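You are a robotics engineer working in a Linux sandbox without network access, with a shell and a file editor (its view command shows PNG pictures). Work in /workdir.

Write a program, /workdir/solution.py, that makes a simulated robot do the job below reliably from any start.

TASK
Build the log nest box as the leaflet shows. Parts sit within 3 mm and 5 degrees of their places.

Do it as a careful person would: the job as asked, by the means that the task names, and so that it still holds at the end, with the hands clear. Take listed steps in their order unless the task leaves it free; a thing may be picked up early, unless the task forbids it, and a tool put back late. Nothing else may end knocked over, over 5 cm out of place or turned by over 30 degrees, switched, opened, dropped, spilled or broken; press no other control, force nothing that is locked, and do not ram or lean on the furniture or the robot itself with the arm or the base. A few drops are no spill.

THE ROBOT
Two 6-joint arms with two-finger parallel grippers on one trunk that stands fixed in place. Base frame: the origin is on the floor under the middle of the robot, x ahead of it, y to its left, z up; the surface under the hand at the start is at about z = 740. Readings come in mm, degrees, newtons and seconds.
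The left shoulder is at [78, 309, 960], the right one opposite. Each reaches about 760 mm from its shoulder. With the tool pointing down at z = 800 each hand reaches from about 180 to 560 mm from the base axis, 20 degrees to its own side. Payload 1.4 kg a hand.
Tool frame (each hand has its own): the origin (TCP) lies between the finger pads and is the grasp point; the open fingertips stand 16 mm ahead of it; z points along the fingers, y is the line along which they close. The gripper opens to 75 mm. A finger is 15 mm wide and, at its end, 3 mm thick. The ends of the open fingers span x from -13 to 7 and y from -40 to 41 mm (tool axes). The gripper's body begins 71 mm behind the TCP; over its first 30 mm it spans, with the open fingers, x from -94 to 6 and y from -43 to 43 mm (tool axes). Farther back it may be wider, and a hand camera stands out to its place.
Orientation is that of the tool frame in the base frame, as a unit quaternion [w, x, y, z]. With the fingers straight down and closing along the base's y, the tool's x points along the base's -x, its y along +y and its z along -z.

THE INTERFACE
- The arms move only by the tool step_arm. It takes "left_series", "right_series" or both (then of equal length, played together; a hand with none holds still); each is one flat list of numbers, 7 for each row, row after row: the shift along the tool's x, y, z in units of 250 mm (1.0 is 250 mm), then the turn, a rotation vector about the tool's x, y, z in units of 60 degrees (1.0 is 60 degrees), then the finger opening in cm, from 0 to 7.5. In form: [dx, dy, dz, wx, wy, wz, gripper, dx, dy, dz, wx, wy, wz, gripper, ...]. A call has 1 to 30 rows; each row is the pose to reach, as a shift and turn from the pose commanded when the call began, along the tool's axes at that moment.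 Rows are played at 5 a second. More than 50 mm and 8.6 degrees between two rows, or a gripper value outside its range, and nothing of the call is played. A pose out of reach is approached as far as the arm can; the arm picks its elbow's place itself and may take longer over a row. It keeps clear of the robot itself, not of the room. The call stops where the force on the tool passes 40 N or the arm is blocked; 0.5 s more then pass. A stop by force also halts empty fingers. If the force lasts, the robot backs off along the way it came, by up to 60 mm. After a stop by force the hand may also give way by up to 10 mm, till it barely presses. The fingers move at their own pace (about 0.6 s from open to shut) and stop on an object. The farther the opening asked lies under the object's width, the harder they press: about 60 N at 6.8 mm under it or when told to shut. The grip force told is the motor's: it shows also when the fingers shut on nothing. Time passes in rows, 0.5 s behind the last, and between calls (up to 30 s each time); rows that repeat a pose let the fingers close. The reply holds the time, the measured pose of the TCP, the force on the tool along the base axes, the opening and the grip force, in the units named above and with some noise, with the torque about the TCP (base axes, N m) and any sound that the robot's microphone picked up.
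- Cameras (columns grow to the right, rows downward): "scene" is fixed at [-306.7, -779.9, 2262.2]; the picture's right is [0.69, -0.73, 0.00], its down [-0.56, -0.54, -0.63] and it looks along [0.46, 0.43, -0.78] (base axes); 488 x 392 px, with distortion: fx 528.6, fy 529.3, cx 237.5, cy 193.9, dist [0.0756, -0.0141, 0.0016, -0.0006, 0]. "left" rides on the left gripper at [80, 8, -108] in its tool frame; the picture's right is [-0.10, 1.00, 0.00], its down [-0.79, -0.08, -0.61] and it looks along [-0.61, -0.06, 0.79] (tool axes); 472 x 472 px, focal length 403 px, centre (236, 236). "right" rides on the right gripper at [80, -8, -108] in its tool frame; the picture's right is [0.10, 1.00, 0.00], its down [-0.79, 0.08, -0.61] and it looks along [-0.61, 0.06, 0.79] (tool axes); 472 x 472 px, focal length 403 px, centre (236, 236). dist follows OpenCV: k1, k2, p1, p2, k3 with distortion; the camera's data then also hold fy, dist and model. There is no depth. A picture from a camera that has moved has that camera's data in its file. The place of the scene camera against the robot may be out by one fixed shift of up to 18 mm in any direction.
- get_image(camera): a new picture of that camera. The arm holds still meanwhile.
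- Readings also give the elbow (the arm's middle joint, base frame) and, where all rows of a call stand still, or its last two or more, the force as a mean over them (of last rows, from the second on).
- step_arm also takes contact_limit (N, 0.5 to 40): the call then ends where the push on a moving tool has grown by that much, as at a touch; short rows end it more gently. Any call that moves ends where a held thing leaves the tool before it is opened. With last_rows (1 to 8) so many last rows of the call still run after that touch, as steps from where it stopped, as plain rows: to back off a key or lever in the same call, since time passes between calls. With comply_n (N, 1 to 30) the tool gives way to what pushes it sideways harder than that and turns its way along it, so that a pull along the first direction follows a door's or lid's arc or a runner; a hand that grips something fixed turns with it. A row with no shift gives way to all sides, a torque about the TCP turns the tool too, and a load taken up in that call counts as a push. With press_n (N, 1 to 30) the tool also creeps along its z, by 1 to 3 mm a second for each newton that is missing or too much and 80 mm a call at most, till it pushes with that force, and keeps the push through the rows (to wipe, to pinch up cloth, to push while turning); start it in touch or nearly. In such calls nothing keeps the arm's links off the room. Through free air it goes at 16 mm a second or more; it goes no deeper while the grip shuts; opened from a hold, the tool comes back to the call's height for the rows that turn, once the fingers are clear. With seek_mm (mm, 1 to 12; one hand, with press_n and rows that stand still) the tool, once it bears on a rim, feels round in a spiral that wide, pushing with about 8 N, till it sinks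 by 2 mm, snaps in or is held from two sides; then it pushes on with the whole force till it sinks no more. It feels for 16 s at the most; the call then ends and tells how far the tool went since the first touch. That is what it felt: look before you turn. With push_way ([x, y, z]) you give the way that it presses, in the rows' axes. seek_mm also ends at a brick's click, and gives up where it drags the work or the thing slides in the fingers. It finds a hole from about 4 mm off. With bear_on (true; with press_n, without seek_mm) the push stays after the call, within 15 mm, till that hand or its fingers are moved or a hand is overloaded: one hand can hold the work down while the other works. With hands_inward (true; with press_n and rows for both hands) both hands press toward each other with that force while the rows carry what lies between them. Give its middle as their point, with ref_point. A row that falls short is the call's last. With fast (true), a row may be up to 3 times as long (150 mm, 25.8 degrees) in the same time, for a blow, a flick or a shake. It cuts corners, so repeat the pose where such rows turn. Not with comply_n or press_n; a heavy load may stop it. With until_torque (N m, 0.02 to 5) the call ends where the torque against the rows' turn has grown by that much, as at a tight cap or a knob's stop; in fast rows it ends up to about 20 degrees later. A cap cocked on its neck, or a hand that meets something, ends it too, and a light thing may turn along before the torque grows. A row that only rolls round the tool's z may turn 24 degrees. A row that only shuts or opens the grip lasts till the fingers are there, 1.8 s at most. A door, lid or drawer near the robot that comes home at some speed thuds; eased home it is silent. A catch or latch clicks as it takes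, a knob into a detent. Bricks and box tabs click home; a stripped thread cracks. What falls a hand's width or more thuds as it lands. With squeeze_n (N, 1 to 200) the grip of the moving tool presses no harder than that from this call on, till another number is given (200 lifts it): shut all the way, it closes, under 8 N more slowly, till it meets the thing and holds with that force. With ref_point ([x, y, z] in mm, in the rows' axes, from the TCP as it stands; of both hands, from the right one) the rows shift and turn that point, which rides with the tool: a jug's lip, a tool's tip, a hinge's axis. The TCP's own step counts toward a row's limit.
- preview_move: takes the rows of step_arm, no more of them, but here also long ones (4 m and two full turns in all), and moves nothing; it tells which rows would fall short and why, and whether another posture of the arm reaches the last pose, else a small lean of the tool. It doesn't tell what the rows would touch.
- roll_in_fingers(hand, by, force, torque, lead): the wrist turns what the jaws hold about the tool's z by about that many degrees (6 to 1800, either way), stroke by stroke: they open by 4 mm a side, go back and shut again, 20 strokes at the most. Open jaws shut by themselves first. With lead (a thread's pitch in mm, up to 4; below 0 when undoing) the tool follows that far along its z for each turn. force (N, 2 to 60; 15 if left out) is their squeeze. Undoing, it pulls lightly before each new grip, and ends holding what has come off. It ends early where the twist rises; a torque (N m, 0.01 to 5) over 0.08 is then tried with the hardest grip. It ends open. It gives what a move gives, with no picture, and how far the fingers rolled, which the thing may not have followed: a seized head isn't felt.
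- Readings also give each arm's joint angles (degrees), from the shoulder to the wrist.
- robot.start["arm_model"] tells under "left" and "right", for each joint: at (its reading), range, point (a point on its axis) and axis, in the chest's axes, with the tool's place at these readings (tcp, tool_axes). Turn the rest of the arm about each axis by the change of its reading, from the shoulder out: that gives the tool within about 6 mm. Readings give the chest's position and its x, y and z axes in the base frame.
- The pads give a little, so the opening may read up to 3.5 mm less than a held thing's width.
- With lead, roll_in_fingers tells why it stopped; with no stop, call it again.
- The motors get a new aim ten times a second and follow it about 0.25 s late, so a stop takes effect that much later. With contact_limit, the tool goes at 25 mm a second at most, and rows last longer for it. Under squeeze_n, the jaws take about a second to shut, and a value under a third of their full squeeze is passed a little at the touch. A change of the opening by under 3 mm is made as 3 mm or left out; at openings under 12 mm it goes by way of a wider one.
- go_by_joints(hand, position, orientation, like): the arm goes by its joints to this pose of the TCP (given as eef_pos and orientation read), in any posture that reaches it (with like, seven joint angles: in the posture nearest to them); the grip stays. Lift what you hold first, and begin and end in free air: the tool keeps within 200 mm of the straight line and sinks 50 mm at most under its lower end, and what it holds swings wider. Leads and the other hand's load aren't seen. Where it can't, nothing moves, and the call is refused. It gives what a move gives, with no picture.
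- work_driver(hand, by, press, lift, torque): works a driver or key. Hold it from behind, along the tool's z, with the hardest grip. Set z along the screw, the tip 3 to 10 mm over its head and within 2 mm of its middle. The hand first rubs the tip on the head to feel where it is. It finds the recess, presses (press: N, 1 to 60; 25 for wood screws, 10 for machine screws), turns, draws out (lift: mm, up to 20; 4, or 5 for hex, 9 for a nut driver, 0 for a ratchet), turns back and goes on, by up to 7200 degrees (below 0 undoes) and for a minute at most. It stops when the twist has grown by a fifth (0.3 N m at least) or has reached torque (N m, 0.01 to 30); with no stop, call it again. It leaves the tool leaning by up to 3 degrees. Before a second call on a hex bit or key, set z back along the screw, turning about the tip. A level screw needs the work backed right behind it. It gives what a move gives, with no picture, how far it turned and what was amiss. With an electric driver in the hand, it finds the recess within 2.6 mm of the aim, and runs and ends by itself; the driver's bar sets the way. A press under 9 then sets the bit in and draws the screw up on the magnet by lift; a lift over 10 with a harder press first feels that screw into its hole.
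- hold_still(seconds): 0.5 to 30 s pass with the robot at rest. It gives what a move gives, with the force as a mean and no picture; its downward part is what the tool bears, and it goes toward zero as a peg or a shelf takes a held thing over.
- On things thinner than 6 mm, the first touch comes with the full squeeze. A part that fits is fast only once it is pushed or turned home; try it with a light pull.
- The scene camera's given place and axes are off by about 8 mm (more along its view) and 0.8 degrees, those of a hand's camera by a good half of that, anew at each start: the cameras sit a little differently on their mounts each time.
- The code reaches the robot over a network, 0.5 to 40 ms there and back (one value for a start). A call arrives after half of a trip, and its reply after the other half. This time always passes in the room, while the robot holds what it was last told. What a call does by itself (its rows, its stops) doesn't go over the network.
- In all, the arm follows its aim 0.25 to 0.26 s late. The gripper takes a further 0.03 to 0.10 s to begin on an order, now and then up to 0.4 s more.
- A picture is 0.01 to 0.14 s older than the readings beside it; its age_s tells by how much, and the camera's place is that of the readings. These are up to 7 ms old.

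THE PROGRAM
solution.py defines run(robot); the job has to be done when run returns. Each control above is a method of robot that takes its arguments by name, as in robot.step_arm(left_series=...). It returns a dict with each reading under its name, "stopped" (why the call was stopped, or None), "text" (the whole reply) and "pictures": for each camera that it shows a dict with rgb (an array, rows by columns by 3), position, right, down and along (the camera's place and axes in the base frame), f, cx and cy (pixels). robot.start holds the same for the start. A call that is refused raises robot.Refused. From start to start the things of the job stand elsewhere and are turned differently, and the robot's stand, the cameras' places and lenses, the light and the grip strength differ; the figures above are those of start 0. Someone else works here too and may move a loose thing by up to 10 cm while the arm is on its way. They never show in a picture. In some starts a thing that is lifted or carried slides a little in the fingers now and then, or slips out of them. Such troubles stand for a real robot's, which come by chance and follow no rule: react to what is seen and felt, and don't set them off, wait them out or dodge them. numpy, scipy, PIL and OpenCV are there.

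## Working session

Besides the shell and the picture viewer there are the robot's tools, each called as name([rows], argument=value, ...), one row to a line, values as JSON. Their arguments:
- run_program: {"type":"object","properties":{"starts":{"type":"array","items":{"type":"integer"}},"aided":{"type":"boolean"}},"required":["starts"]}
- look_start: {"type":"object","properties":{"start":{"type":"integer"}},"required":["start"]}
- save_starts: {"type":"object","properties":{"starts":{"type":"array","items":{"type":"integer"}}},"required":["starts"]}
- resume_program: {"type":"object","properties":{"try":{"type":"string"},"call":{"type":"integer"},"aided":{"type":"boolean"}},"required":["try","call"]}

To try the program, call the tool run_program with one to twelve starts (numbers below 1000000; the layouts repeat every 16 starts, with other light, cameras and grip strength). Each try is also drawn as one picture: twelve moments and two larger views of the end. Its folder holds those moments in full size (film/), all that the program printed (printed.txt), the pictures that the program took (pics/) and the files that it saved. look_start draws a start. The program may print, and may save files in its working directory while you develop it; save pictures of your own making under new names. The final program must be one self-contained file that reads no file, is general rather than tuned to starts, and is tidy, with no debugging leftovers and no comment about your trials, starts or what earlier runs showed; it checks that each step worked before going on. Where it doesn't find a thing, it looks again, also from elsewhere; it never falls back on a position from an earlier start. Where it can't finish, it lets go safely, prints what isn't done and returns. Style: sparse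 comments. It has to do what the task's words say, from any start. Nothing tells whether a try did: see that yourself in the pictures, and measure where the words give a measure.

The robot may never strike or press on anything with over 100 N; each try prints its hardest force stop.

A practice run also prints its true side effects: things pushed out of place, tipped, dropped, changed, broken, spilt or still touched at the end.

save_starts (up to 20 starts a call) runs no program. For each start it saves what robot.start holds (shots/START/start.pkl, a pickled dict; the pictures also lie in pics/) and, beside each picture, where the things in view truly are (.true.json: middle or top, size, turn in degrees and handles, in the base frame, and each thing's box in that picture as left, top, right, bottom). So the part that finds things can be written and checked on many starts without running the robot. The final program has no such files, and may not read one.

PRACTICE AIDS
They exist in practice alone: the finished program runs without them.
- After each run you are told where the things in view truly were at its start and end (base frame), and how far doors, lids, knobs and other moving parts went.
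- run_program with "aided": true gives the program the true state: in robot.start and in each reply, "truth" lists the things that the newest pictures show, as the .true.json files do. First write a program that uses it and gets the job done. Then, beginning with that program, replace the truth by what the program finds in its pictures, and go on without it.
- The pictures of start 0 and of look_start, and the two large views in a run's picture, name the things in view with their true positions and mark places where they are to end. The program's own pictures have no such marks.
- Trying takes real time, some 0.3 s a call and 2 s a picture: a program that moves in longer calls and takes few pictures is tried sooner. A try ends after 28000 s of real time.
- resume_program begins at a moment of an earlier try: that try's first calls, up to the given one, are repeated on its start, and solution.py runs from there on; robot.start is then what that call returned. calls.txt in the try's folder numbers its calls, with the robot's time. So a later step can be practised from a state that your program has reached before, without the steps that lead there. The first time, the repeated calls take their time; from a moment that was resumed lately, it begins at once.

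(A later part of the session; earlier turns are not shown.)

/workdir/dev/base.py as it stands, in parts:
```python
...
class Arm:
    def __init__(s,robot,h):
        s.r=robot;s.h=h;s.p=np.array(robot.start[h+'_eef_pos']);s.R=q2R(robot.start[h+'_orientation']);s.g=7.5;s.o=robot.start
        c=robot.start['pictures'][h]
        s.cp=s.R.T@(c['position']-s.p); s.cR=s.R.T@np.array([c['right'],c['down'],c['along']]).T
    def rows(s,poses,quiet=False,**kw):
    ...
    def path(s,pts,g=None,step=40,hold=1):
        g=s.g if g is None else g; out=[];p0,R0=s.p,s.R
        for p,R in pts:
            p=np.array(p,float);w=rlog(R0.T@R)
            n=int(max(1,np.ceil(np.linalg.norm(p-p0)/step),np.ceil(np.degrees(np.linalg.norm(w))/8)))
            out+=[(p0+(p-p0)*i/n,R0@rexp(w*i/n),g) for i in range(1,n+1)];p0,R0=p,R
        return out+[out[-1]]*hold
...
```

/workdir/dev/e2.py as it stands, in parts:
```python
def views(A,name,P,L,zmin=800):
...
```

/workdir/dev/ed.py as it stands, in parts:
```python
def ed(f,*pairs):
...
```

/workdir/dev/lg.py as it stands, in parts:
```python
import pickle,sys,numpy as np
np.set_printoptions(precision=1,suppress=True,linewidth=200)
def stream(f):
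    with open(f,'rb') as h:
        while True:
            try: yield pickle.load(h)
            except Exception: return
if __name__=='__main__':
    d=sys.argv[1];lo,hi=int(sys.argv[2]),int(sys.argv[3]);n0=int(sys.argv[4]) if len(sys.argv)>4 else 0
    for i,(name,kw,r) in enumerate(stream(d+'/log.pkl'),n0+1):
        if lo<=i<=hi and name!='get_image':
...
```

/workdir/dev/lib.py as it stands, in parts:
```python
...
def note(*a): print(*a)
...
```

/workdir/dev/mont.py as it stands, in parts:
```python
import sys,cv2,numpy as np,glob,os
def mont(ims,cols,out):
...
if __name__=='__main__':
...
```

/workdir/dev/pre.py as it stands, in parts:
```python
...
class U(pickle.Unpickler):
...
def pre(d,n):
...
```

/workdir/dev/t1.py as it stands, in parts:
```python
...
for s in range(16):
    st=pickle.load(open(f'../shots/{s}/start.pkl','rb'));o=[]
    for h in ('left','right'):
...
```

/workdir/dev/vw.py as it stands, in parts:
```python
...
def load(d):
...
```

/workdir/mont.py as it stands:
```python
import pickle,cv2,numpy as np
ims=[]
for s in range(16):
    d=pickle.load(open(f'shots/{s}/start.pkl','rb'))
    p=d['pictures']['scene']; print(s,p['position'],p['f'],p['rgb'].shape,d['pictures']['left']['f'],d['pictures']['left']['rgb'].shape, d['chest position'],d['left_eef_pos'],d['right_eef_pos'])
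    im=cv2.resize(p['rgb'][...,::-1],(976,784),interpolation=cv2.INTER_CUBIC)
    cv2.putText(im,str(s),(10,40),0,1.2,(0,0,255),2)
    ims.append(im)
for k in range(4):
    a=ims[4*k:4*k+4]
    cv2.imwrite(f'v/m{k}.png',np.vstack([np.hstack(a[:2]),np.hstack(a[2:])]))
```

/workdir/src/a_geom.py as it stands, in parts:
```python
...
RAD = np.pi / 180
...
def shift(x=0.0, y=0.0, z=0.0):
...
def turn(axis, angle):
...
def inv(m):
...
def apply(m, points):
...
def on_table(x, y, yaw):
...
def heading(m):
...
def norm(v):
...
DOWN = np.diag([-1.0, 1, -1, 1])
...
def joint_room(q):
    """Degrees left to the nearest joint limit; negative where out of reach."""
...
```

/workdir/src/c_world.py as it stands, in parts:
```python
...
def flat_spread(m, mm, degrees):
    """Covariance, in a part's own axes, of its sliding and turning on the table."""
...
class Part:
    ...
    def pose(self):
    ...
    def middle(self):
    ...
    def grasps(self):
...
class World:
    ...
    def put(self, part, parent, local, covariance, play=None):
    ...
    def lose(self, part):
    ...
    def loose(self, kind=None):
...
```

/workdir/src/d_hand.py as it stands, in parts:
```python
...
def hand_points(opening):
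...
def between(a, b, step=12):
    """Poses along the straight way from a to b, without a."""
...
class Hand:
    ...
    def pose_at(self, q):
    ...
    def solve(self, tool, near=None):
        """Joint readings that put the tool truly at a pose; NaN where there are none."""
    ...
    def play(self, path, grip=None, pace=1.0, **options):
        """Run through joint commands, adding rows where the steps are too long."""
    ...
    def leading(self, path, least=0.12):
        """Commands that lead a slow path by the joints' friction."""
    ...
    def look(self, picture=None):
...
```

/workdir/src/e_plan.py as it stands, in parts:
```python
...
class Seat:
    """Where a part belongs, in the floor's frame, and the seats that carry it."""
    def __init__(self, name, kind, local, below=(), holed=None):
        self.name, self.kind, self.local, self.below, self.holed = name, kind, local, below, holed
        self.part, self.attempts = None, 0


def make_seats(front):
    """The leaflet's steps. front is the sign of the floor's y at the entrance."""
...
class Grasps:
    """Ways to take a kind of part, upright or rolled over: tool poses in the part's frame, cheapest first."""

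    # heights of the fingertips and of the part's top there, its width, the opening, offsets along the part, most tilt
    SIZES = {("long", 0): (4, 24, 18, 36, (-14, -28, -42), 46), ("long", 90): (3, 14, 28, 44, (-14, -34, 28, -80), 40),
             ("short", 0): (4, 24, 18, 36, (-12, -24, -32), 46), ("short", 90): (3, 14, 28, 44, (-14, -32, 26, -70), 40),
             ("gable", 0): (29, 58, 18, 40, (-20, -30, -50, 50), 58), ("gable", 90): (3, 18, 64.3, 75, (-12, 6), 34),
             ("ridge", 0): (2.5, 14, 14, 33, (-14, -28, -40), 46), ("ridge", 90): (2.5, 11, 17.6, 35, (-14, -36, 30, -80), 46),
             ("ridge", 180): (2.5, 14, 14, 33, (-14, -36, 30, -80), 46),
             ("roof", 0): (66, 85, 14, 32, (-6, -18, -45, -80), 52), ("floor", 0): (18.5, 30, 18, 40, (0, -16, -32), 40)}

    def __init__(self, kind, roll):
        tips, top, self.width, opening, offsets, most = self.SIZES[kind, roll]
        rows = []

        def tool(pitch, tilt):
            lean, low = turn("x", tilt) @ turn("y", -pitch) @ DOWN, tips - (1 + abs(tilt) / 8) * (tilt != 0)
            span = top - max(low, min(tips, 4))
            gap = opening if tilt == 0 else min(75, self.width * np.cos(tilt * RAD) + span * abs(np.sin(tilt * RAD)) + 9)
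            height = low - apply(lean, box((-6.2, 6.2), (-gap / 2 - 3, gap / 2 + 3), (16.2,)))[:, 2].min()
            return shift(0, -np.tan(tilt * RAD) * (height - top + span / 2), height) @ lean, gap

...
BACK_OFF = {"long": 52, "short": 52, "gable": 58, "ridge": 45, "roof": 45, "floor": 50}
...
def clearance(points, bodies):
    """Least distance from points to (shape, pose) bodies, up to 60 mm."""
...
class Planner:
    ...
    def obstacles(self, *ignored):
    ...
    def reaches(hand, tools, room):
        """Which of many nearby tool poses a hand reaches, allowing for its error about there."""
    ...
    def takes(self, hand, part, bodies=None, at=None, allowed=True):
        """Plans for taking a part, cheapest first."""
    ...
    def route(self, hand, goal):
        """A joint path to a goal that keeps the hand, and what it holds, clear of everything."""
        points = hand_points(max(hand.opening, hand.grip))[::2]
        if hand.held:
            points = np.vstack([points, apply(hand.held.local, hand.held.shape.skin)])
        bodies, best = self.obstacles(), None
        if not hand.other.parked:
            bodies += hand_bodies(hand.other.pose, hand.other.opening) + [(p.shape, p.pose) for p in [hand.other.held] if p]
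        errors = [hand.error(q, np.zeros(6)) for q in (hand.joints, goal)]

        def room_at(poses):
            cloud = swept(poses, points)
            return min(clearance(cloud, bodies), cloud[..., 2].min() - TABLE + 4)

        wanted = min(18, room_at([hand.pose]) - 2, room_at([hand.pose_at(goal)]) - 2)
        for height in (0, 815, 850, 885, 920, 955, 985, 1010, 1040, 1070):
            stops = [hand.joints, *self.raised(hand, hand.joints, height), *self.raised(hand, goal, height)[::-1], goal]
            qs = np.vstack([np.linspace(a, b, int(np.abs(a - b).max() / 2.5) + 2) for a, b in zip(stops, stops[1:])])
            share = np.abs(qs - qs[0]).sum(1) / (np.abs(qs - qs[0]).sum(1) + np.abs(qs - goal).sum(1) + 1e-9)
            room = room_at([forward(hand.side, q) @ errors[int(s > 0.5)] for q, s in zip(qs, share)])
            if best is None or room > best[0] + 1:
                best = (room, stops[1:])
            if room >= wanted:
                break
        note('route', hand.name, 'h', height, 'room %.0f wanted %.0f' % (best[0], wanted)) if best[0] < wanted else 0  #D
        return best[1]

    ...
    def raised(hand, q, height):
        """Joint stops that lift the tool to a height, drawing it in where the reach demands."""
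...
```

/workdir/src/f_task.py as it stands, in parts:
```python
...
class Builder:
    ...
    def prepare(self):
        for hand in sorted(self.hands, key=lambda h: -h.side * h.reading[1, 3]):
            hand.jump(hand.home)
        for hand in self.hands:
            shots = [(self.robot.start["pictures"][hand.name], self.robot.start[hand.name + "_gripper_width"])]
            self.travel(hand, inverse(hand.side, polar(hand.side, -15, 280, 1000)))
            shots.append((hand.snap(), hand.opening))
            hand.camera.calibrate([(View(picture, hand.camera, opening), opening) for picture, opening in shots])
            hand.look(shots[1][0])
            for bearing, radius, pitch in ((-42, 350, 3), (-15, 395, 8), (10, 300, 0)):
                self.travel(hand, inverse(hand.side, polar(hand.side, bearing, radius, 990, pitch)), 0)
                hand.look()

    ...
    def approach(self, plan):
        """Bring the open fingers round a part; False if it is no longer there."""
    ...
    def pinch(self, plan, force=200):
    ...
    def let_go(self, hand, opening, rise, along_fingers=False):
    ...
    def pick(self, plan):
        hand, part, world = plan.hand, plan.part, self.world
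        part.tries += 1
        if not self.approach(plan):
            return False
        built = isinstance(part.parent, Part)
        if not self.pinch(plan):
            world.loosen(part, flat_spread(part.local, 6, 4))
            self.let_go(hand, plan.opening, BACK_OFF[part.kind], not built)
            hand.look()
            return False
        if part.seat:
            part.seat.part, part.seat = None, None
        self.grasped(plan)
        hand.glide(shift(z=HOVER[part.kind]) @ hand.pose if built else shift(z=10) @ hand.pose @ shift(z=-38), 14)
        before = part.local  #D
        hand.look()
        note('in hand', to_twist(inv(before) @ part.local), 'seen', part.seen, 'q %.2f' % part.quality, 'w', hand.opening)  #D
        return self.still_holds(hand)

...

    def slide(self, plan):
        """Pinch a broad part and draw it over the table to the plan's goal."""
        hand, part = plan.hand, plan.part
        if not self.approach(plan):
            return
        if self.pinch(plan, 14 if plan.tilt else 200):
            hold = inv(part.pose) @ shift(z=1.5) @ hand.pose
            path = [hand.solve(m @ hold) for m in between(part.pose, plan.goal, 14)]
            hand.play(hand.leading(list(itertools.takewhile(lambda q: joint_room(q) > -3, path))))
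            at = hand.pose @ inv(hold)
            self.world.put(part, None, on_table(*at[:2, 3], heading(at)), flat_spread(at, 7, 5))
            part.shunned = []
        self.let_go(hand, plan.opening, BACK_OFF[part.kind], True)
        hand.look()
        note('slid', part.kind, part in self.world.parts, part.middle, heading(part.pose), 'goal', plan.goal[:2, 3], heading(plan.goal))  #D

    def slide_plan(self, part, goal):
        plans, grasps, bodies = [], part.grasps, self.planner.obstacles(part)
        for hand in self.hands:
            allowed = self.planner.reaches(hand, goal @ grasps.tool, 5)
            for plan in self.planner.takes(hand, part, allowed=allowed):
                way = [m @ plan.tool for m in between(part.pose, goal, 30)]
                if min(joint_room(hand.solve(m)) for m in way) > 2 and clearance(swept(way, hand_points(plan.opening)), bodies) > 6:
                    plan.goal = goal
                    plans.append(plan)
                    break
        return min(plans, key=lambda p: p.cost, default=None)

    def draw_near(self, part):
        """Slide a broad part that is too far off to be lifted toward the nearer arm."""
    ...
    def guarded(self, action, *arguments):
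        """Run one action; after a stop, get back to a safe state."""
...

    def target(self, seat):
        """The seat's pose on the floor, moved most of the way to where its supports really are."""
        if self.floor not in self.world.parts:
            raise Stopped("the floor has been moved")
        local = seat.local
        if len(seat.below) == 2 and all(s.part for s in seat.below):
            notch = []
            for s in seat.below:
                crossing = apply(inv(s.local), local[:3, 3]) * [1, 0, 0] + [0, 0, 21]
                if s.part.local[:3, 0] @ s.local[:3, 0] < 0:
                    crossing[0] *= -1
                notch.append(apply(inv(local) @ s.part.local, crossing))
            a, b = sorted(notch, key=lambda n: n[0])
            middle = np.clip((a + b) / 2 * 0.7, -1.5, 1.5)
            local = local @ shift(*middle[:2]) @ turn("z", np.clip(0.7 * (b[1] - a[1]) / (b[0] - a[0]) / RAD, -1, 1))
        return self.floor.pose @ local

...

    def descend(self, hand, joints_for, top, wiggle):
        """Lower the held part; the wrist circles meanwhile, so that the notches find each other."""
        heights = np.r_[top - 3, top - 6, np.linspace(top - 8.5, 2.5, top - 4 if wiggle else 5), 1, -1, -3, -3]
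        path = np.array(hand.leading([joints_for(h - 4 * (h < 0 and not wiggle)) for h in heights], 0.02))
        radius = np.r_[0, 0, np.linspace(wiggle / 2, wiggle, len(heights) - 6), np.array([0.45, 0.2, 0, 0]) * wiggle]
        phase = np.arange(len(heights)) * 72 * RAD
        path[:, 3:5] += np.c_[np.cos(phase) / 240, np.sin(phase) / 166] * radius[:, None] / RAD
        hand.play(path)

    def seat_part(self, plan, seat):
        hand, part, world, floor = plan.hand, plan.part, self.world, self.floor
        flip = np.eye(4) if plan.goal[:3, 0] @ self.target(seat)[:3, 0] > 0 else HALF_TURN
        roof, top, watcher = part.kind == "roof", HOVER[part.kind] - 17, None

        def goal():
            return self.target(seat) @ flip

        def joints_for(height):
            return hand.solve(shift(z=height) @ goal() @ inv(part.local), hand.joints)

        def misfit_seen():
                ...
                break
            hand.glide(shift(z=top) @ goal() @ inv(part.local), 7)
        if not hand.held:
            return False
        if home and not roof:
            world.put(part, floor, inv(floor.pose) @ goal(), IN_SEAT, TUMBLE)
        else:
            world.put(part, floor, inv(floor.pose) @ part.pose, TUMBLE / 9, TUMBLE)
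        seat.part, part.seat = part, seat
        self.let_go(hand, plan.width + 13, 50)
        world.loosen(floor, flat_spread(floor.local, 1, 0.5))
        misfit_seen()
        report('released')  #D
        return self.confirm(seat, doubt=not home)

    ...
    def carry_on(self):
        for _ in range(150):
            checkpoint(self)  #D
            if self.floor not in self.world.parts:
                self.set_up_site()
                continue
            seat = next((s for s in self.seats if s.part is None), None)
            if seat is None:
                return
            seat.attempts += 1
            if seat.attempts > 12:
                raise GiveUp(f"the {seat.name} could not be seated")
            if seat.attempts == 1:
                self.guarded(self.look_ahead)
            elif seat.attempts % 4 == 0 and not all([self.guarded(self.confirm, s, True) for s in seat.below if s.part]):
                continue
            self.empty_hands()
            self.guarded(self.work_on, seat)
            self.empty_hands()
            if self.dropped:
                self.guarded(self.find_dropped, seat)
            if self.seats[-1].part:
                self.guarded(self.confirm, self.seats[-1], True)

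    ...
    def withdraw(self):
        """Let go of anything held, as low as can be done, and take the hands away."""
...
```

```bash
cd /workdir && cat > dev/dr.py <<'E'
# estimated offsets (base axes) from the nominal seat: above, down, released, end
import sys;sys.path.insert(0,'/workdir/dev')
from vw import *
S=make_seats(1);R=[]
def off(P,pred):
    F=[p for p in P if p[0]=='floor']
    out={}
    for p in P if F else ():
        if pred(p):
            for i,s in enumerate(S):
                if s.kind==p[0]:
                    e=(p[1]-F[0][1]@s.local)[:3,3]
                    if norm(e[:2])<7 and -4<e[2]<(27 if p[3]=='Hand' else 4): out[i]=e
    return out
for d in [a for a in sys.argv[1:] if a!='v']:
    st={}
    for n,h,eye,q,P in (v[:5] for v in stream(d+'/views.pkl')):
        for i,e in off(P,lambda p:p[3]=='Hand').items():
            s=st.setdefault(i,{});s['above' if e[2]>8 else 'down']=e;s['h']=h;s.pop('rel',0)
        for i,e in off(P,lambda p:p[3]=='Part').items():
            s=st.setdefault(i,{});s.setdefault('rel',e);s['end']=e
    for i,s in sorted(st.items()):
        if all(k in s for k in('above','down','rel')):
            b=[st[j]['end'] for j in range(2*(i//2)-2,2*(i//2)) if j in st and 'end' in st[j]] if i<17 else [st[j]['end'] for j in (14,15) if j in st]
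            b=np.mean(b,0) if b else np.zeros(3);R.append((S[i].kind,s['h'],i,*[s[k][:2] for k in('above','down','rel','end')],b[:2]))
            if 'v' in sys.argv: print(d[5:],*R[-1])
    print(d[5:],'end',*['%d:%.1f,%.1f,%.1f'%(i,*st[i]['end']) for i in range(12,18) if i in st and 'end' in st[i]])
for k in('long','short','gable','ridge','roof'):
  for h in('left','right'):
    r=np.array([x[3:] for x in R if x[0]==k and x[1]==h])
    if len(r): print(k,h,len(r),*['%s %s±%s'%(t,v.mean(0).round(1),v.std(0).round(1)) for t,v in(('above',r[:,0]),('down',r[:,1]),('rel-down',r[:,2]-r[:,1]),('end-rel',r[:,3]-r[:,2]),('end-below',r[:,3]-r[:,4]))])
E
python3 dev/dr.py runs/013*
```

```text
013_start0 end 12:1.5,0.5,-0.6 13:1.3,0.9,-0.2 14:2.3,0.9,-0.5 15:2.3,1.5,0.1 16:1.7,1.5,0.7 17:0.9,1.5,-0.1
013_start1 end 12:1.5,-0.5,-0.3 13:1.3,0.2,0.0 14:1.9,-1.0,-0.5 15:2.0,0.7,0.2 16:2.4,-0.5,1.1 17:0.4,0.8,-0.7
013_start2 end 12:1.8,1.5,-0.7 13:1.5,0.1,-0.5 14:1.4,0.9,0.0 15:1.8,1.4,-0.2 16:1.6,1.6,0.8 17:1.8,1.5,-0.4
013_start5 end 12:2.0,0.8,-0.2 13:1.6,0.5,-0.4 14:2.1,1.0,-0.0 15:1.9,0.2,0.3 16:2.0,-0.2,1.3 17:0.0,0.4,-1.9
013_start7 end 12:1.6,0.6,-0.2 13:1.9,0.9,0.3 14:1.8,0.3,-0.0 15:2.6,0.8,0.6 16:1.7,0.6,1.8
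013_start9 end 12:1.5,0.0,-0.5 13:1.6,0.5,-0.3 14:1.7,0.9,-0.5 15:2.4,0.9,0.5 16:1.5,0.6,1.9 17:1.3,0.7,-1.1
long left 46 above [0.2 0.3]±[0.9 1. ] down [0.9 0.3]±[0.8 0.5] rel-down [-0.3 -0. ]±[0.5 0.2] end-rel [0.3 0.1]±[0.4 0.3] end-below [0.  0.2]±[0.3 0.3]
long right 2 above [-0.4 -0.5]±[0.2 0.7] down [ 2. -0.]±[0.3 0.2] rel-down [-0.4  0.1]±[0.2 0. ] end-rel [-0.1  0. ]±[0.5 0.2] end-below [-0.1 -0.2]±[0. 0.]
short left 3 above [1.2 0.7]±[0.4 0.2] down [1.6 0.6]±[0.3 0.2] rel-down [-0.2  0.2]±[0.  0.4] end-rel [ 0.2 -0.2]±[0.2 0.2] end-below [0.4 0. ]±[0.1 0.3]
short right 33 above [0.3 0.3]±[1.  0.8] down [1.  0.1]±[0.5 0.6] rel-down [-0.1 -0. ]±[0.2 0.4] end-rel [0.2 0.2]±[0.2 0.4] end-below [ 0.5 -0.1]±[0.3 0.3]
gable left 9 above [1.3 0.9]±[0.6 0.9] down [2.1 0.6]±[0.5 0.8] rel-down [-0.3 -0.1]±[0.7 1.1] end-rel [0.2 0.2]±[0.5 0.9] end-below [0.4 0.3]±[0.4 0.6]
gable right 3 above [1.2 1.7]±[0.6 0.3] down [2.4 1.1]±[0.5 0.1] rel-down [-1.  -0.4]±[0.7 0.1] end-rel [0.8 0.2]±[0.7 0.4] end-below [0.4 0.1]±[0.3 0.4]
ridge left 2 above [0.7 1.6]±[0.7 0.4] down [ 1.5 -0. ]±[0.1 0.4] rel-down [0.8 0.2]±[0.2 0. ] end-rel [-0.2 -0.5]±[0.1 0.2] end-below [ 0.2 -0.6]±[0.2 0.2]
ridge right 4 above [2.4 1. ]±[1.8 0.7] down [1.5 1.2]±[0.4 0.5] rel-down [-0.3 -0. ]±[0.7 0.3] end-rel [ 0.5 -0.1]±[0.7 0.1] end-below [-0.4  0.1]±[0.2 0.3]
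roof left 5 above [0.6 0.1]±[0.9 1.1] down [1.1 0.6]±[0.5 0.8] rel-down [ 0.  -0.1]±[0.1 0.2] end-rel [-0.2  0.4]±[0.2 0.8] end-below [-1.1  0.2]±[0.8 0.4]
```

```bash
cd /workdir && awk '$1>=22 && $1<=25' runs/013_start9/moves.txt | cut -c1-130; awk '$1>=277 && $1<=281' runs/013_start1/notes.txt | cut -c1-140; cat > /tmp/t.py <<'E'
import sys;sys.path.insert(0,'/workdir/dev')
from vw import *
for d in sorted(glob.glob('runs/01[23]*')):
    S=set()
    for i,(name,kw,o) in enumerate(stream(d+'/log.pkl')):
        for t in o.get('truth',[]):
            if t['name'] not in('long log','short log','holed gable','plain gable','nest box floor') and (t['centre'][2]>890 or t['centre'][2]<752) and o['left_gripper_width']+o['right_gripper_width']>0: S.add((t['name'],*t['centre'],t['tilt'],*t['size']))
    print(d,sorted(S)[:6])
E
python3 /tmp/t.py | cut -c1-420; cat dev/pl.py | head -20
```

```text
22 right -4.333 -33.625 145.889 53.555 79.794 -76.425 -4.532 -33.351 145.328 53.989 79.938 -76.59 0.0 0.15 0.12 0.0 0.0 0.0 2.0 -0
24 right 26.096 -21.146 146.414 44.754 125.564 92.034 6.481 -29.243 145.725 50.671 95.846 -16.254 0.0 0.15 0.12 0.0 0.0 0.0 -0.1 -
25 right 26.096 -21.146 146.414 44.754 125.564 92.034 25.68 -21.75 146.156 44.799 124.822 91.371 0.0 0.15 0.12 0.0 0.0 0.0 1.9 -0.
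278 approach short miss [-0.5  1.  -1.9 -0.1  0.3 -0.1] seen 331 q 0.94 0.97
279 at grasp [ 3.   3.1  6.1 -0.2  0.6  0. ]
280 at grasp [ 5.1  0.5  5.7 -0.1  0.8  0.3]
281 checkpoint t=1481 cpu=59 clock=475
281 --- short log 5 plans 1 ('right', array([ 579.6, -503.4,  754. ]), 1.4)
runs/012_start0 []
runs/012_start3 []
runs/012_start7 []
runs/012_start9 []
runs/013_start0 []
runs/013_start1 []
runs/013_start2 []
runs/013_start5 []
runs/013_start7 []
runs/013_start9 []
import sys;sys.path.insert(0,'/workdir/dev')
from pre import *
def builder(d,n):
    h,pic=pre(d,n);b=Builder.__new__(Builder);b.world=h.world;b.seats=[];b.lookouts={};b.eyes=[]
    o=Hand.__new__(Hand);o.__dict__={**h.__dict__,'side':-h.side,'name':'left' if h.side<0 else 'right','held':None,'camera':Camera(-h.side)};o.joints=o.home=inverse(o.side,polar(o.side,22,215,1000));o.reading=forward(o.side,o.joints)
    b.hands=sorted([h,o],key=lambda h:-h.side);h.other=o;o.other=h;b.planner=Planner(b.world,b.hands);h.view=o.view=View(pic,h.camera,30);return b
if __name__=='__main__':
  for d,n in (('runs/010_start7',54),('runs/010_start0',48)):
    b=builder(d,n);t=time.time()
    for x in range(340,480,20): print(x,*['%5.1f'%b.strain(on_table(x,y,90)) for y in range(-60,61,20)])
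    s=b.choose_site();print(time.time()-t)
    for p in b.world.loose():
        if p.kind!='floor':
            t=time.time();T=[next(b.planner.takes(h,p,[]),None) for h in b.hands];print(p.kind,p.middle[:2].round(),[x and (round(float(x.cost),1),int(x.tilt)) for x in T],b.wish_for(p,s,alone=True).holds(p.pose),'%.1f'%(time.time()-t))
    print([len(b.lookouts_of(h)[0]) for h in b.hands],[b.safe_lookouts(h,b.lookouts_of(h)[1]).sum() for h in b.hands])
```

```bash
cd /workdir && cat > dev/ck.py <<'E'
import sys;sys.path.insert(0,'/workdir/dev')
from pre import *
def ck(d,n):
    b,st=U(open('%s/ck_%04d.pkl'%(d,n),'rb')).load()
    for s in b.seats: s.__dict__={**Seat(s.name,s.kind,s.local).__dict__,**s.__dict__}
    return b
E
cat > /tmp/t.py <<'E'
import sys;sys.path.insert(0,'/workdir/dev')
from ck import *
for d,n in(('runs/013_start5',481),('runs/013_start9',407),('runs/013_start0',411)):
    h,pic=pre(d,n);h.look(pic);w=h.world;P=Planner(w,[h,h.other]);fl=w.loose('floor')[0];part=h.held
    print(d,'roof',part.pose[:3,3],heading(part.pose),'floor',fl.pose[:3,3],heading(fl.pose),h.joints)
    M=[l.split() for l in open(d+'/moves.txt')];q=[np.array(m[2:8],float) for m in M if int(m[0])==n+1][0];print('goal',q)
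    pts=np.vstack([hand_points(14)[::2],apply(part.local,part.shape.skin)])
    for height in(955,1010,1070):
        stops=[h.joints,*P.raised(h,h.joints,height),*P.raised(h,q,height)[::-1],q]
        print(height,[(*h.pose_at(s)[:3,3].round().astype(int).tolist(),) for s in stops])
        print([round(min(clearance(apply(h.pose_at(x),pts),P.obstacles()) for x in np.linspace(a,b,12))) for a,b in zip(stops,stops[1:])])
E
python3 /tmp/t.py | cut -c1-420
```

```text
runs/013_start5 roof [ 466.45 -301.16  777.75] -90.52756690245916 floor [424.42 -15.84 739.98] 91.12806296459053 [ -3.68  35.57  83.91  65.71  70.73 -87.32]
goal [ 38.56  36.47  52.09  76.71 103.    41.59]
955 [(468, -308, 864), (468, -308, 899), (468, -308, 934), (468, -308, 955), (422, -19, 998)]
[60, 60, 60, -9]
1010 [(468, -308, 864), (468, -308, 899), (468, -308, 934), (443, -307, 969), (422, -19, 1010), (422, -19, 998)]
[60, 60, 60, -8, 36]
1070 [(468, -308, 864), (468, -308, 899), (468, -308, 934), (443, -307, 969), (422, -19, 1068), (422, -19, 1033), (422, -19, 998)]
[60, 60, 60, 10, 55, 36]
runs/013_start9 roof [ 550.4  -330.72  773.59] -91.12559565479081 floor [404.1  -24.48 740.02] -90.33738369866319 [ -3.13  61.17  39.81  81.61 107.5   89.64]
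goal [ 37.69  36.66  51.99  80.09 100.58  38.8 ]
955 [(553, -324, 855), (528, -323, 890), (503, -321, 925), (458, -319, 955), (400, -26, 991)]
[60, 60, 60, -7]
1010 [(553, -324, 855), (528, -323, 890), (503, -321, 925), (458, -319, 960), (400, -26, 1010), (400, -26, 991)]
[60, 60, 60, -1, 34]
1070 [(553, -324, 855), (528, -323, 890), (503, -321, 925), (458, -319, 960), (400, -26, 1070), (400, -26, 1061), (400, -26, 1026), (400, -26, 991)]
[60, 60, 60, 12, 60, 53, 34]
runs/013_start0 roof [ 684.92 -259.98  762.84] -165.8407943701068 floor [452.28  26.17 740.17] -88.38332618294571 [  1.29  58.    56.98  23.72  82.02 -10.71]
goal [ 46.5   29.21  72.69  44.84 120.87  33.84]
955 [(680, -262, 847), (680, -262, 882), (680, -262, 917), (680, -262, 952), (680, -262, 955), (447, 27, 990)]
[60, 60, 60, 60, -7]
1010 [(680, -262, 847), (680, -262, 882), (680, -262, 917), (680, -262, 952), (680, -262, 987), (680, -262, 1010), (447, 27, 1010), (447, 27, 990)]
[60, 60, 60, 60, 60, 7, 32]
1070 [(680, -262, 847), (680, -262, 882), (680, -262, 917), (680, -262, 952), (680, -262, 987), (680, -262, 1022), (680, -262, 1057), (680, -262, 1070), (447, 27, 1070), (447, 27, 1060), (447, 27, 1025), (447, 27, 990)]
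[60, 60, 60, 60, 60, 60, 60, 60, 60, 60, 32]
```

```bash
cd /workdir && cat dev/ed.py && cat > /tmp/e.py <<'E'
import sys;sys.path.insert(0,'/workdir/dev')
from ed import ed
ed('e_plan.py',
'''        for height in (0, 815, 850, 885, 920, 955, 985, 1010, 1040, 1070):
            stops = [hand.joints, *self.raised(hand, hand.joints, height), *self.raised(hand, goal, height)[::-1], goal]
''','''        for height, swing in [(h, None) for h in (0, 815, 850, 885, 920, 955, 985, 1010)] + list(itertools.product((1035, 1070), (None, 0, 1))):
            up, down = [hand.joints, *self.raised(hand, hand.joints, height)], [goal, *self.raised(hand, goal, height)]
            ends = up[-1], down[-1]
            stops = up + ([] if swing is None else [np.r_[ends[swing][0], ends[1 - swing][1:]]]) + down[::-1]
''',
'''"roof", 0): (66, 85, 14, 32, (-6, -18, -45, -80), 52)''','''"roof", 0): (66, 85, 14, 32, (-6, -18, -45, -80), 64)''',
'''            lean, low = turn("x", tilt) @ turn("y", -pitch) @ DOWN, tips - (1 + abs(tilt) / 8) * (tilt != 0)
''','''            lean, low = turn("x", tilt) @ turn("y", -pitch) @ DOWN, tips - (1 + abs(tilt) / 8) * (tilt != 0)
            if kind == "roof" and abs(tilt) > 20:  # too steep to pinch: the shut fingers hook over the crest
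                return shift(0, np.sign(tilt) * self.width / 2, top) @ lean @ shift(0, np.sign(tilt) * 14, 8), 0
''',
'''        self.part, self.attempts = None, 0''','''        self.part, self.attempts, self.misses = None, 0, 0''',
)
ed('f_task.py',
('''    def slide(self, plan):''','''    def slide_plan('''),
'''    def slide(self, plan):
        """Pinch or hook a broad part and draw it over the table to the plan's goal."""
        hand, part, hooked = plan.hand, plan.part, plan.opening == 0
        if not self.approach(plan):
            return
        if hooked or self.pinch(plan, 14 if plan.tilt else 200):
            hold = inv(part.pose) @ shift(z=-4 if hooked else 1.5) @ hand.pose
            path = [hand.solve(m @ hold) for m in between(part.pose, plan.goal, 14)]
            hand.play(hand.leading(list(itertools.takewhile(lambda q: joint_room(q) > -3, path))))
            at = hand.pose @ inv(hold)
            self.world.put(part, None, on_table(*at[:2, 3], heading(at)), flat_spread(at, 7 + 5 * hooked, 5 + 2 * hooked))
            part.shunned = []
        self.let_go(hand, plan.opening, BACK_OFF[part.kind], not hooked)
        hand.look()
        note('slid', part.kind, part in self.world.parts, part.middle, heading(part.pose), 'goal', plan.goal[:2, 3], heading(plan.goal), plan.tilt)  #D

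''',
'''            allowed = self.planner.reaches(hand, goal @ grasps.tool, 5)
''','''            pull = (inv(part.pose) @ goal)[:2, 3]
            allowed = self.planner.reaches(hand, goal @ grasps.tool, 5)
            allowed &= (grasps.opening > 0) | (np.sign(grasps.tool[:, 1, 2]) * pull[1] < -0.9 * norm(pull))
''',
)
E
python3 /tmp/e.py; grep -n "def slide_plan" -A3 src/f_task.py
```

```text
def ed(f,*pairs):
    f='/workdir/'+(f if '/' in f else 'src/'+f);s=open(f).read()
    for a,b in zip(pairs[::2],pairs[1::2]):
        if isinstance(a,tuple):
            assert s.count(a[0])==1,(s.count(a[0]),a[0]);i=s.index(a[0]);j=s.index(a[1],i) if a[1] else len(s);s=s[:i]+b+s[j:]
        else:
            assert s.count(a)==1,(s.count(a),a);s=s.replace(a,b)
    open(f,'w').write(s)
340:    def slide_plan(self, part, goal):
341-        plans, grasps, bodies = [], part.grasps, self.planner.obstacles(part)
342-        for hand in self.hands:
343-            pull = (inv(part.pose) @ goal)[:2, 3]
```

```bash
cd /workdir && cat > /tmp/e.py <<'E'
import sys;sys.path.insert(0,'/workdir/dev')
from ed import ed
ed('f_task.py',
'''    def target(self, seat):
        """The seat's pose on the floor, moved most of the way to where its supports really are."""''',
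'''    def target(self, seat, follow=0.7):
        """The seat's pose on the floor, moved by a share of the way to where its supports really are."""''',
'''            middle = np.clip((a + b) / 2 * 0.7, -1.5, 1.5)
            local = local @ shift(*middle[:2]) @ turn("z", np.clip(0.7 * (b[1] - a[1]) / (b[0] - a[0]) / RAD, -1, 1))
''','''            middle, skew = np.clip((a + b) / 2 * follow, -1.5, 1.5), (b[1] - a[1]) / (b[0] - a[0]) / RAD
            local = local @ shift(*middle[:2]) @ turn("z", np.clip(max(follow, 0) * skew, -1, 1))
''',
('''    def descend(self''','''    def seat_part('''),
'''    def descend(self, hand, joints_for, top, wiggle):
        """Lower the held part. The wrist circles, so that the notches find each other; last, their play is used to plumb the wall."""
        circling = np.linspace(top - 8.5, 2.5, top - 4 if wiggle else 5)
        steps = [(h, 0.7) for h in (top - 3, top - 6, *circling)]
        steps += [(h, -1.2) for h in (2, 1.5, 1, 0, -1.5, -3, -3)] if wiggle else [(h, 0.6) for h in (1, -5, -7, -7)]
        path = np.array(hand.leading([joints_for(*step) for step in steps], 0.02))
        radius = np.r_[0, 0, np.linspace(0.5, 1, len(circling)), 0.45, 0.2] * wiggle
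        phase = np.arange(len(radius)) * 72 * RAD
        path[:len(radius), 3:5] += np.c_[np.cos(phase) / 240, np.sin(phase) / 166] * radius[:, None] / RAD
        hand.play(path)

''',
'''        def goal():
            return self.target(seat) @ flip

        def joints_for(height):
            return hand.solve(shift(z=height) @ goal() @ inv(part.local), hand.joints)
''','''        def goal(follow=0.7):
            return self.target(seat, follow) @ flip

        def joints_for(height, follow=0.7):
            return hand.solve(shift(z=height) @ goal(follow) @ inv(part.local), hand.joints)
''',
'''        seat.part, part.seat = part, seat
        self.let_go(hand, plan.width + 13, 50)''','''        seat.part, part.seat, seat.misses = part, seat, seat.misses + 1
        self.let_go(hand, plan.width + 13, 50)''',
'''        seat.part, part.seat = None, None
        if part.quality < 0.35:
            world.lose(part)
        return False
''','''        self.strike_off(seat)
        if part.quality < 0.35:
            world.lose(part)
        return False

    def strike_off(self, seat):
        """A seat counts as empty, and so do those that rest on it."""
        if seat.part:
            seat.part.seat, seat.part = None, None
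        for other in self.seats:
            if seat in other.below and other.part:
                self.strike_off(other)
''',
'''            elif seat.attempts % 4 == 0 and not all([self.guarded(self.confirm, s, True) for s in seat.below if s.part]):
                continue
''','''            elif seat.misses > 1:
                seat.misses = 0
                if not all(self.guarded(self.confirm, s, True) for s in seat.below):
                    continue
''',
)
E
python3 /tmp/e.py; cat > /tmp/t.py <<'E'
import sys;sys.path.insert(0,'/workdir/dev')
from ck import *
b=ck('runs/013_start7',454);r=b.world.loose('roof')[0]
class Done(Exception): pass
def sl(plan): print('  ',plan.hand.name,plan.tilt,plan.opening,round(plan.cost,1),plan.tool[:3,3].round(),plan.goal[:2,3].round(),plan.hand.solve(r.pose@plan.tool).round());return True
b.slide=sl
for x,y,a in((774,-354,-103),(800,-357,-90),(850,-357,-90),(880,-357,-90),(850,-357,-45),(850,-357,-10),(780,-550,-120),(780,-550,-60),(760,-50,-60),(760,-50,-100),(600,-640,-130),(600,-640,180)):
    r.local=on_table(x,y,a);t=time.time();print(x,y,a,[bool(next(b.planner.takes(h,r,allowed=r.grasps.lifts),None)) for h in b.hands],end='');b.draw_near(r) or print(' none')
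E
python3 /tmp/t.py
```

```text
774 -354 -103 [False, False]   right -58 0.0 22.5 [ 4. 21. 93.] [ 585. -340.] [ -3.  80.  34.   9.  85. -85.]
800 -357 -90 [False, False] none
850 -357 -90 [False, False] none
880 -357 -90 [False, False] none
850 -357 -45 [False, False]   right 64 0.0 31.7 [-74.  18.  95.] [ 706. -481.] [-2. 83. 36. -9. 92. 71.]
850 -357 -10 [False, False] none
780 -550 -120 [False, False] none
780 -550 -60 [False, False]   right 52 0.0 25.3 [-75.  21.  92.] [ 609. -633.] [-17.  75.  42.   3.  90.  63.]
760 -50 -60 [False, False] none
760 -50 -100 [False, False]   right -52 0.0 24.8 [76. 21. 92.] [715. -50.] [ 14.  78.  37.  10.  78. -75.]
600 -640 -130 [False, False]   right -34 0.0 14.5 [ 4. 23. 86.] [ 484. -490.] [-31.  71.  37.  39.  82. -83.]
600 -640 180 [False, True]   right 0 32.0 3.3 [45. -0. 82.] [ 484. -490.] [-38.  62.  50.  38.  69. -32.]
```

```bash
cd /workdir && cat > /tmp/t.py <<'E'
import sys;sys.path.insert(0,'/workdir/dev')
from lib import *
ims=[]
for s in range(16):
    p=pickle.load(open(f'shots/{s}/start.pkl','rb'))['pictures']['scene'];rgb=p['rgb'].astype(float)
    hsv=cv2.cvtColor(p['rgb'],cv2.COLOR_RGB2HSV)
    # rectify at z=800
    xs,ys=np.meshgrid(np.arange(1000,400,-3.),np.arange(100,-700,-3.),indexing='ij');P=np.dstack([xs,ys,xs*0+815])-p['position']
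    c=P@np.array([p['right'],p['down'],p['along']]).T;uv=c[...,:2]/c[...,2:]*p['f']+[p['cx'],p['cy']]
    im=cv2.remap(p['rgb'],*uv.astype(np.float32).transpose(2,0,1),cv2.INTER_CUBIC)[...,::-1].copy()
    for r in(660,720,780): cv2.circle(im,(int(400/3),int(940/3)),r//3,(0,255,255),1)
    cv2.putText(im,str(s),(5,15),0,.5,(0,0,255),2);ims.append(im)
mont(ims,4,'v/a.png')
E
python3 /tmp/t.py
```

```text
(no output)
```

View /workdir/v/a.png

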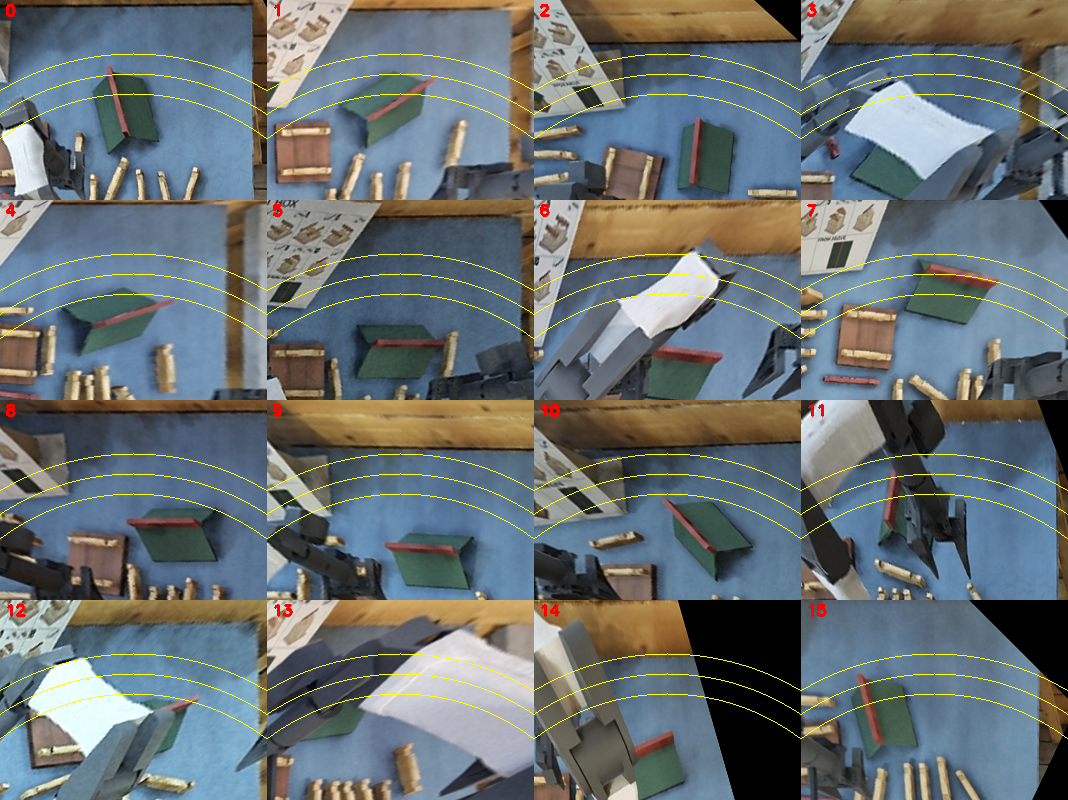

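```bash
cd /workdir && cat > /tmp/x.py <<'E'
def DEV(b):
    for s in b.seats: s.misses=0
    b.carry_on();b.withdraw()
E
python3 mk.py runs/013_start7/ck_0454.pkl /tmp/x.py; sed -n 450,458p runs/013_start7/calls.txt | cut -c1-100
```

```text
450 765.8 s step_arm
451 765.8 s get_image
452 767.1 s step_arm
453 768.4 s step_arm
454 768.4 s get_image
455 774.5 s step_arm
456 774.5 s get_image
457 776.4 s step_arm
458 778.2 s step_arm
```

resume_program(try="013_start7", call=454, aided=true)

```text
start 7: the program ran to its end; ended at 841 s after 45 calls; force stops 0; side effects: none; picture: runs/014_start7/film.png
truly, at the start (base frame, mm): nest box floor middle [616.0, -115.0, 755.0], turned -96.0 degrees; long log middle [388.0, 144.0, 754.0], turned -99.0 degrees; long log middle [417.0, 397.0, 754.0], turned 34.0 degrees; short log middle [440.0, -318.0, 754.0], turned -127.0 degrees; short log middle [402.0, -212.0, 754.0], turned -2.0 degrees; long log middle [330.0, 190.0, 754.0], turned -91.0 degrees; long log middle [478.0, 160.0, 754.0], turned -66.0 degrees; short log middle [434.0, -415.0, 754.0], turned -6.0 degrees; long log middle [566.0, 138.0, 754.0], turned -92.0 degrees; long log middle [627.0, 140.0, 754.0], turned -88.0 degrees; short log middle [413.0, -457.0, 754.0], turned 0.0 degrees; short log middle [527.0, -510.0, 754.0], turned 0.0 degrees; long log middle [684.0, 103.0, 754.0], turned -89.0 degrees; long log middle [378.0, -54.0, 754.0], turned -83.0 degrees; holed gable middle [606.0, 319.0, 772.0], turned -163.0 degrees; plain gable middle [730.0, 101.0, 772.0], turned -82.0 degrees
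truly, at the end (base frame, mm): nest box floor middle [438.0, -49.0, 755.0], turned -91.0 degrees; long log middle [442.0, 4.0, 825.0], turned 178.0 degrees; long log middle [439.0, -100.0, 825.0], turned -2.0 degrees; short log middle [377.0, -47.0, 784.0], turned -91.0 degrees; short log middle [501.0, -50.0, 784.0], turned 89.0 degrees; long log middle [440.0, 4.0, 770.0], turned -1.0 degrees; long log middle [438.0, -100.0, 770.0], turned -1.0 degrees; short log middle [379.0, -45.0, 839.0], turned -92.0 degrees; short log middle [502.0, -49.0, 812.0], turned 88.0 degrees; long log middle [438.0, -100.0, 798.0], turned -1.0 degrees; long log middle [440.0, -99.0, 853.0], turned -2.0 degrees; short log middle [378.0, -46.0, 812.0], turned 88.0 degrees; short log middle [503.0, -49.0, 839.0], turned 88.0 degrees; long log middle [443.0, 5.0, 853.0], turned -2.0 degrees; long log middle [441.0, 4.0, 798.0], turned -1.0 degrees; holed gable middle [379.0, -45.0, 885.0], turned 88.0 degrees
```

```bash
cd /workdir; ls runs | tail -3; grep -v "follow\|checkpoint" runs/014_start7/notes.txt | cut -c1-170
```

```text
013_start7
013_start9
014_start7
454 resume 454
454 --- roof plans 0
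454 relocate roof [ 774.8 -354.1  782.4] []
456 approach roof miss [ 0.7  2.3  1.1 -0.3 -0.1 -0.1] seen 119 q 0.99 1.00
457 at grasp [-2.2  1.  -1.2 -0.2  0.1  0.1]
458 at grasp [-2.1 -6.  -3.   0.4  0.1 -0.1]
462 slid roof True [ 611.5 -341.9  781.8] -105.35162213805319 goal [ 585.3 -339.7] -103.76068667739814 -58
462 --- roof plans 0
462 relocate roof [ 611.5 -341.9  781.8] []
464 approach roof miss [ 0.  -0.3  0.  -0.2  0.1  0. ] seen 297 q 0.95 0.90
465 at grasp [-0.4  0.3  2.2 -0.2  0.3  0.1]
466 at grasp [ 0.5  2.1  3.5 -0.3  0.3 -0.1]
467 pinch width 16.0 tilt -8 pitch 15
471 slid roof True [ 482.7 -332.4  782.4] -105.42985004994512 goal [ 471.9 -331.4] -105.35162213805319 -8
471 --- roof plans 1 ('right', array([ 482.7, -332.4,  782.4]), 0.7)
474 approach roof miss [-1.9  0.3 -2.3 -0.2 -0.1 -0.1] seen 297 q 0.93 0.93
475 at grasp [-0.5 -0.3  1.7  0.3 -0.3  0. ]
476 pinch width 13.4 tilt 0 pitch 21
478 in hand [ 1.7  0.1  0.1  0.   0.1 -0.1] seen 242 q 0.98 w 13.4
481 hover [-2.5 -2.2 36.1 -2.6 -2.4 33.8] roll -0.6 q 0.98/0.97 240 None
486 above [-1.5 -0.7 20.4 -1.5 -0.8 19.4] roll -0.4 q 0.96/0.92 207 W 0.88
487 felt [ 0.5 -0.4  0.1  0.5 -0.1  1.3] roll 0.3 q 0.96/0.92 207 W 0.88
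489 down [ 0.4  0.6 -0.3  0.4  0.9  1. ] roll 0.3 q 0.95/0.96 215 W 0.87
493 released [ 0.4  0.6 -0.5  0.4  0.3  0.1] roll 0.4 q 0.94/0.93 244 W 0.89
493 sits? roof [ 1.9  1.3 -0.5  1.9  1.   0.1] roll 0.4 q 0.93 244
496 sits? roof [ 1.6  2.  -0.4  1.6  1.5  0.1] roll 0.3 q 0.95 256
498 sits? roof [ 1.7  2.3 -0.5  1.7  1.4  0.1] roll 0.4 q 0.93 314
499 END t=261 cpu=9
```

View /workdir/runs/014_start7/film.png

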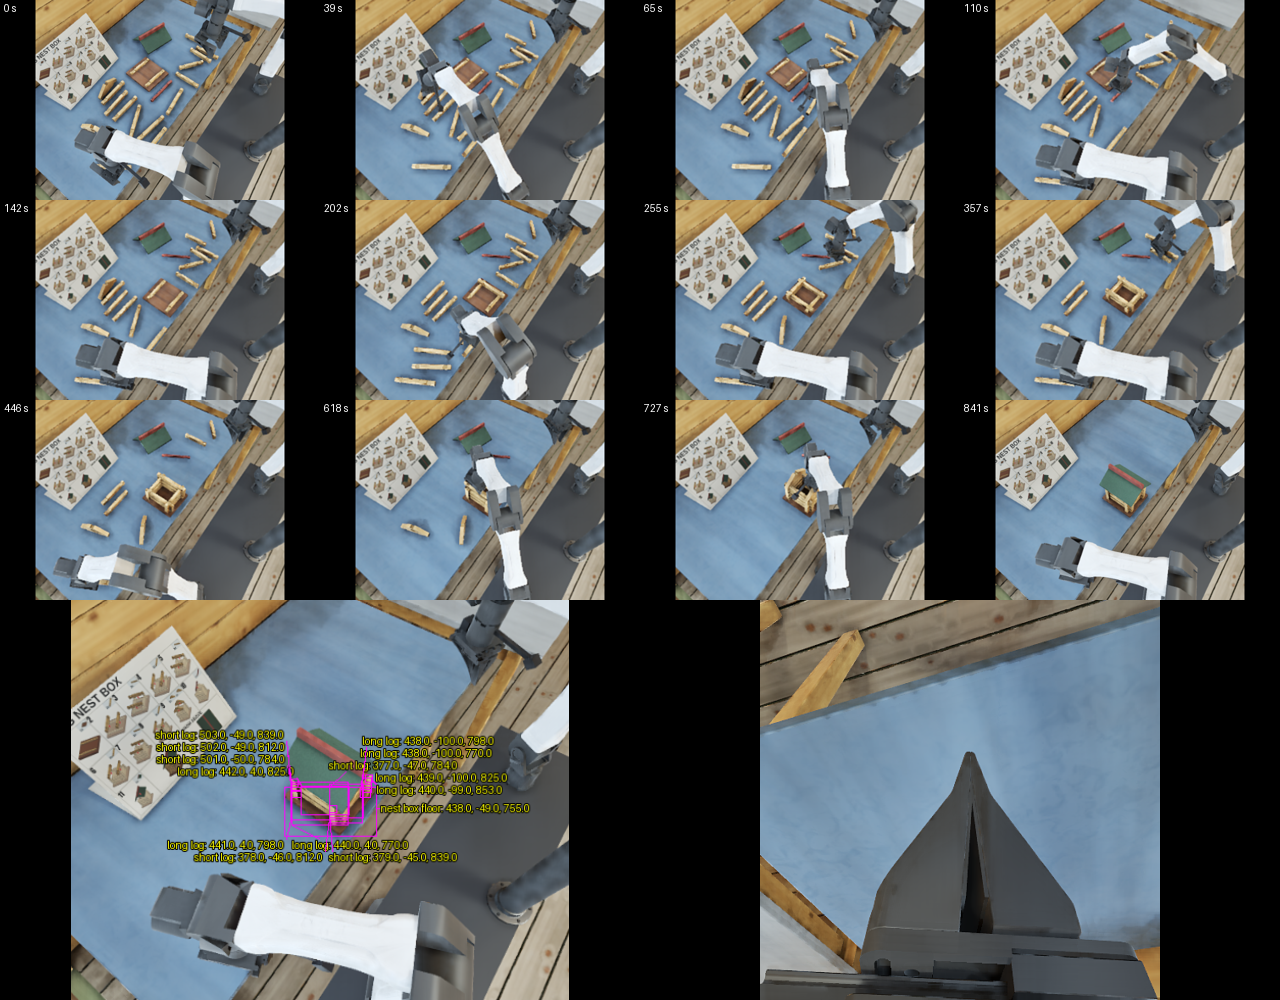

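```bash
cd /workdir && python3 mk.py && rm -rf old/src_015 && cp -r src old/src_015 && df -h /workdir | tail -1 && du -sh runs && free -m | head -2
```

```text
/dev/vda        252G  9.1G   73G  12% /
7.1G	runs
               total        used        free      shared  buff/cache   available
Mem:            3984         351        3681          13         149        3632
```

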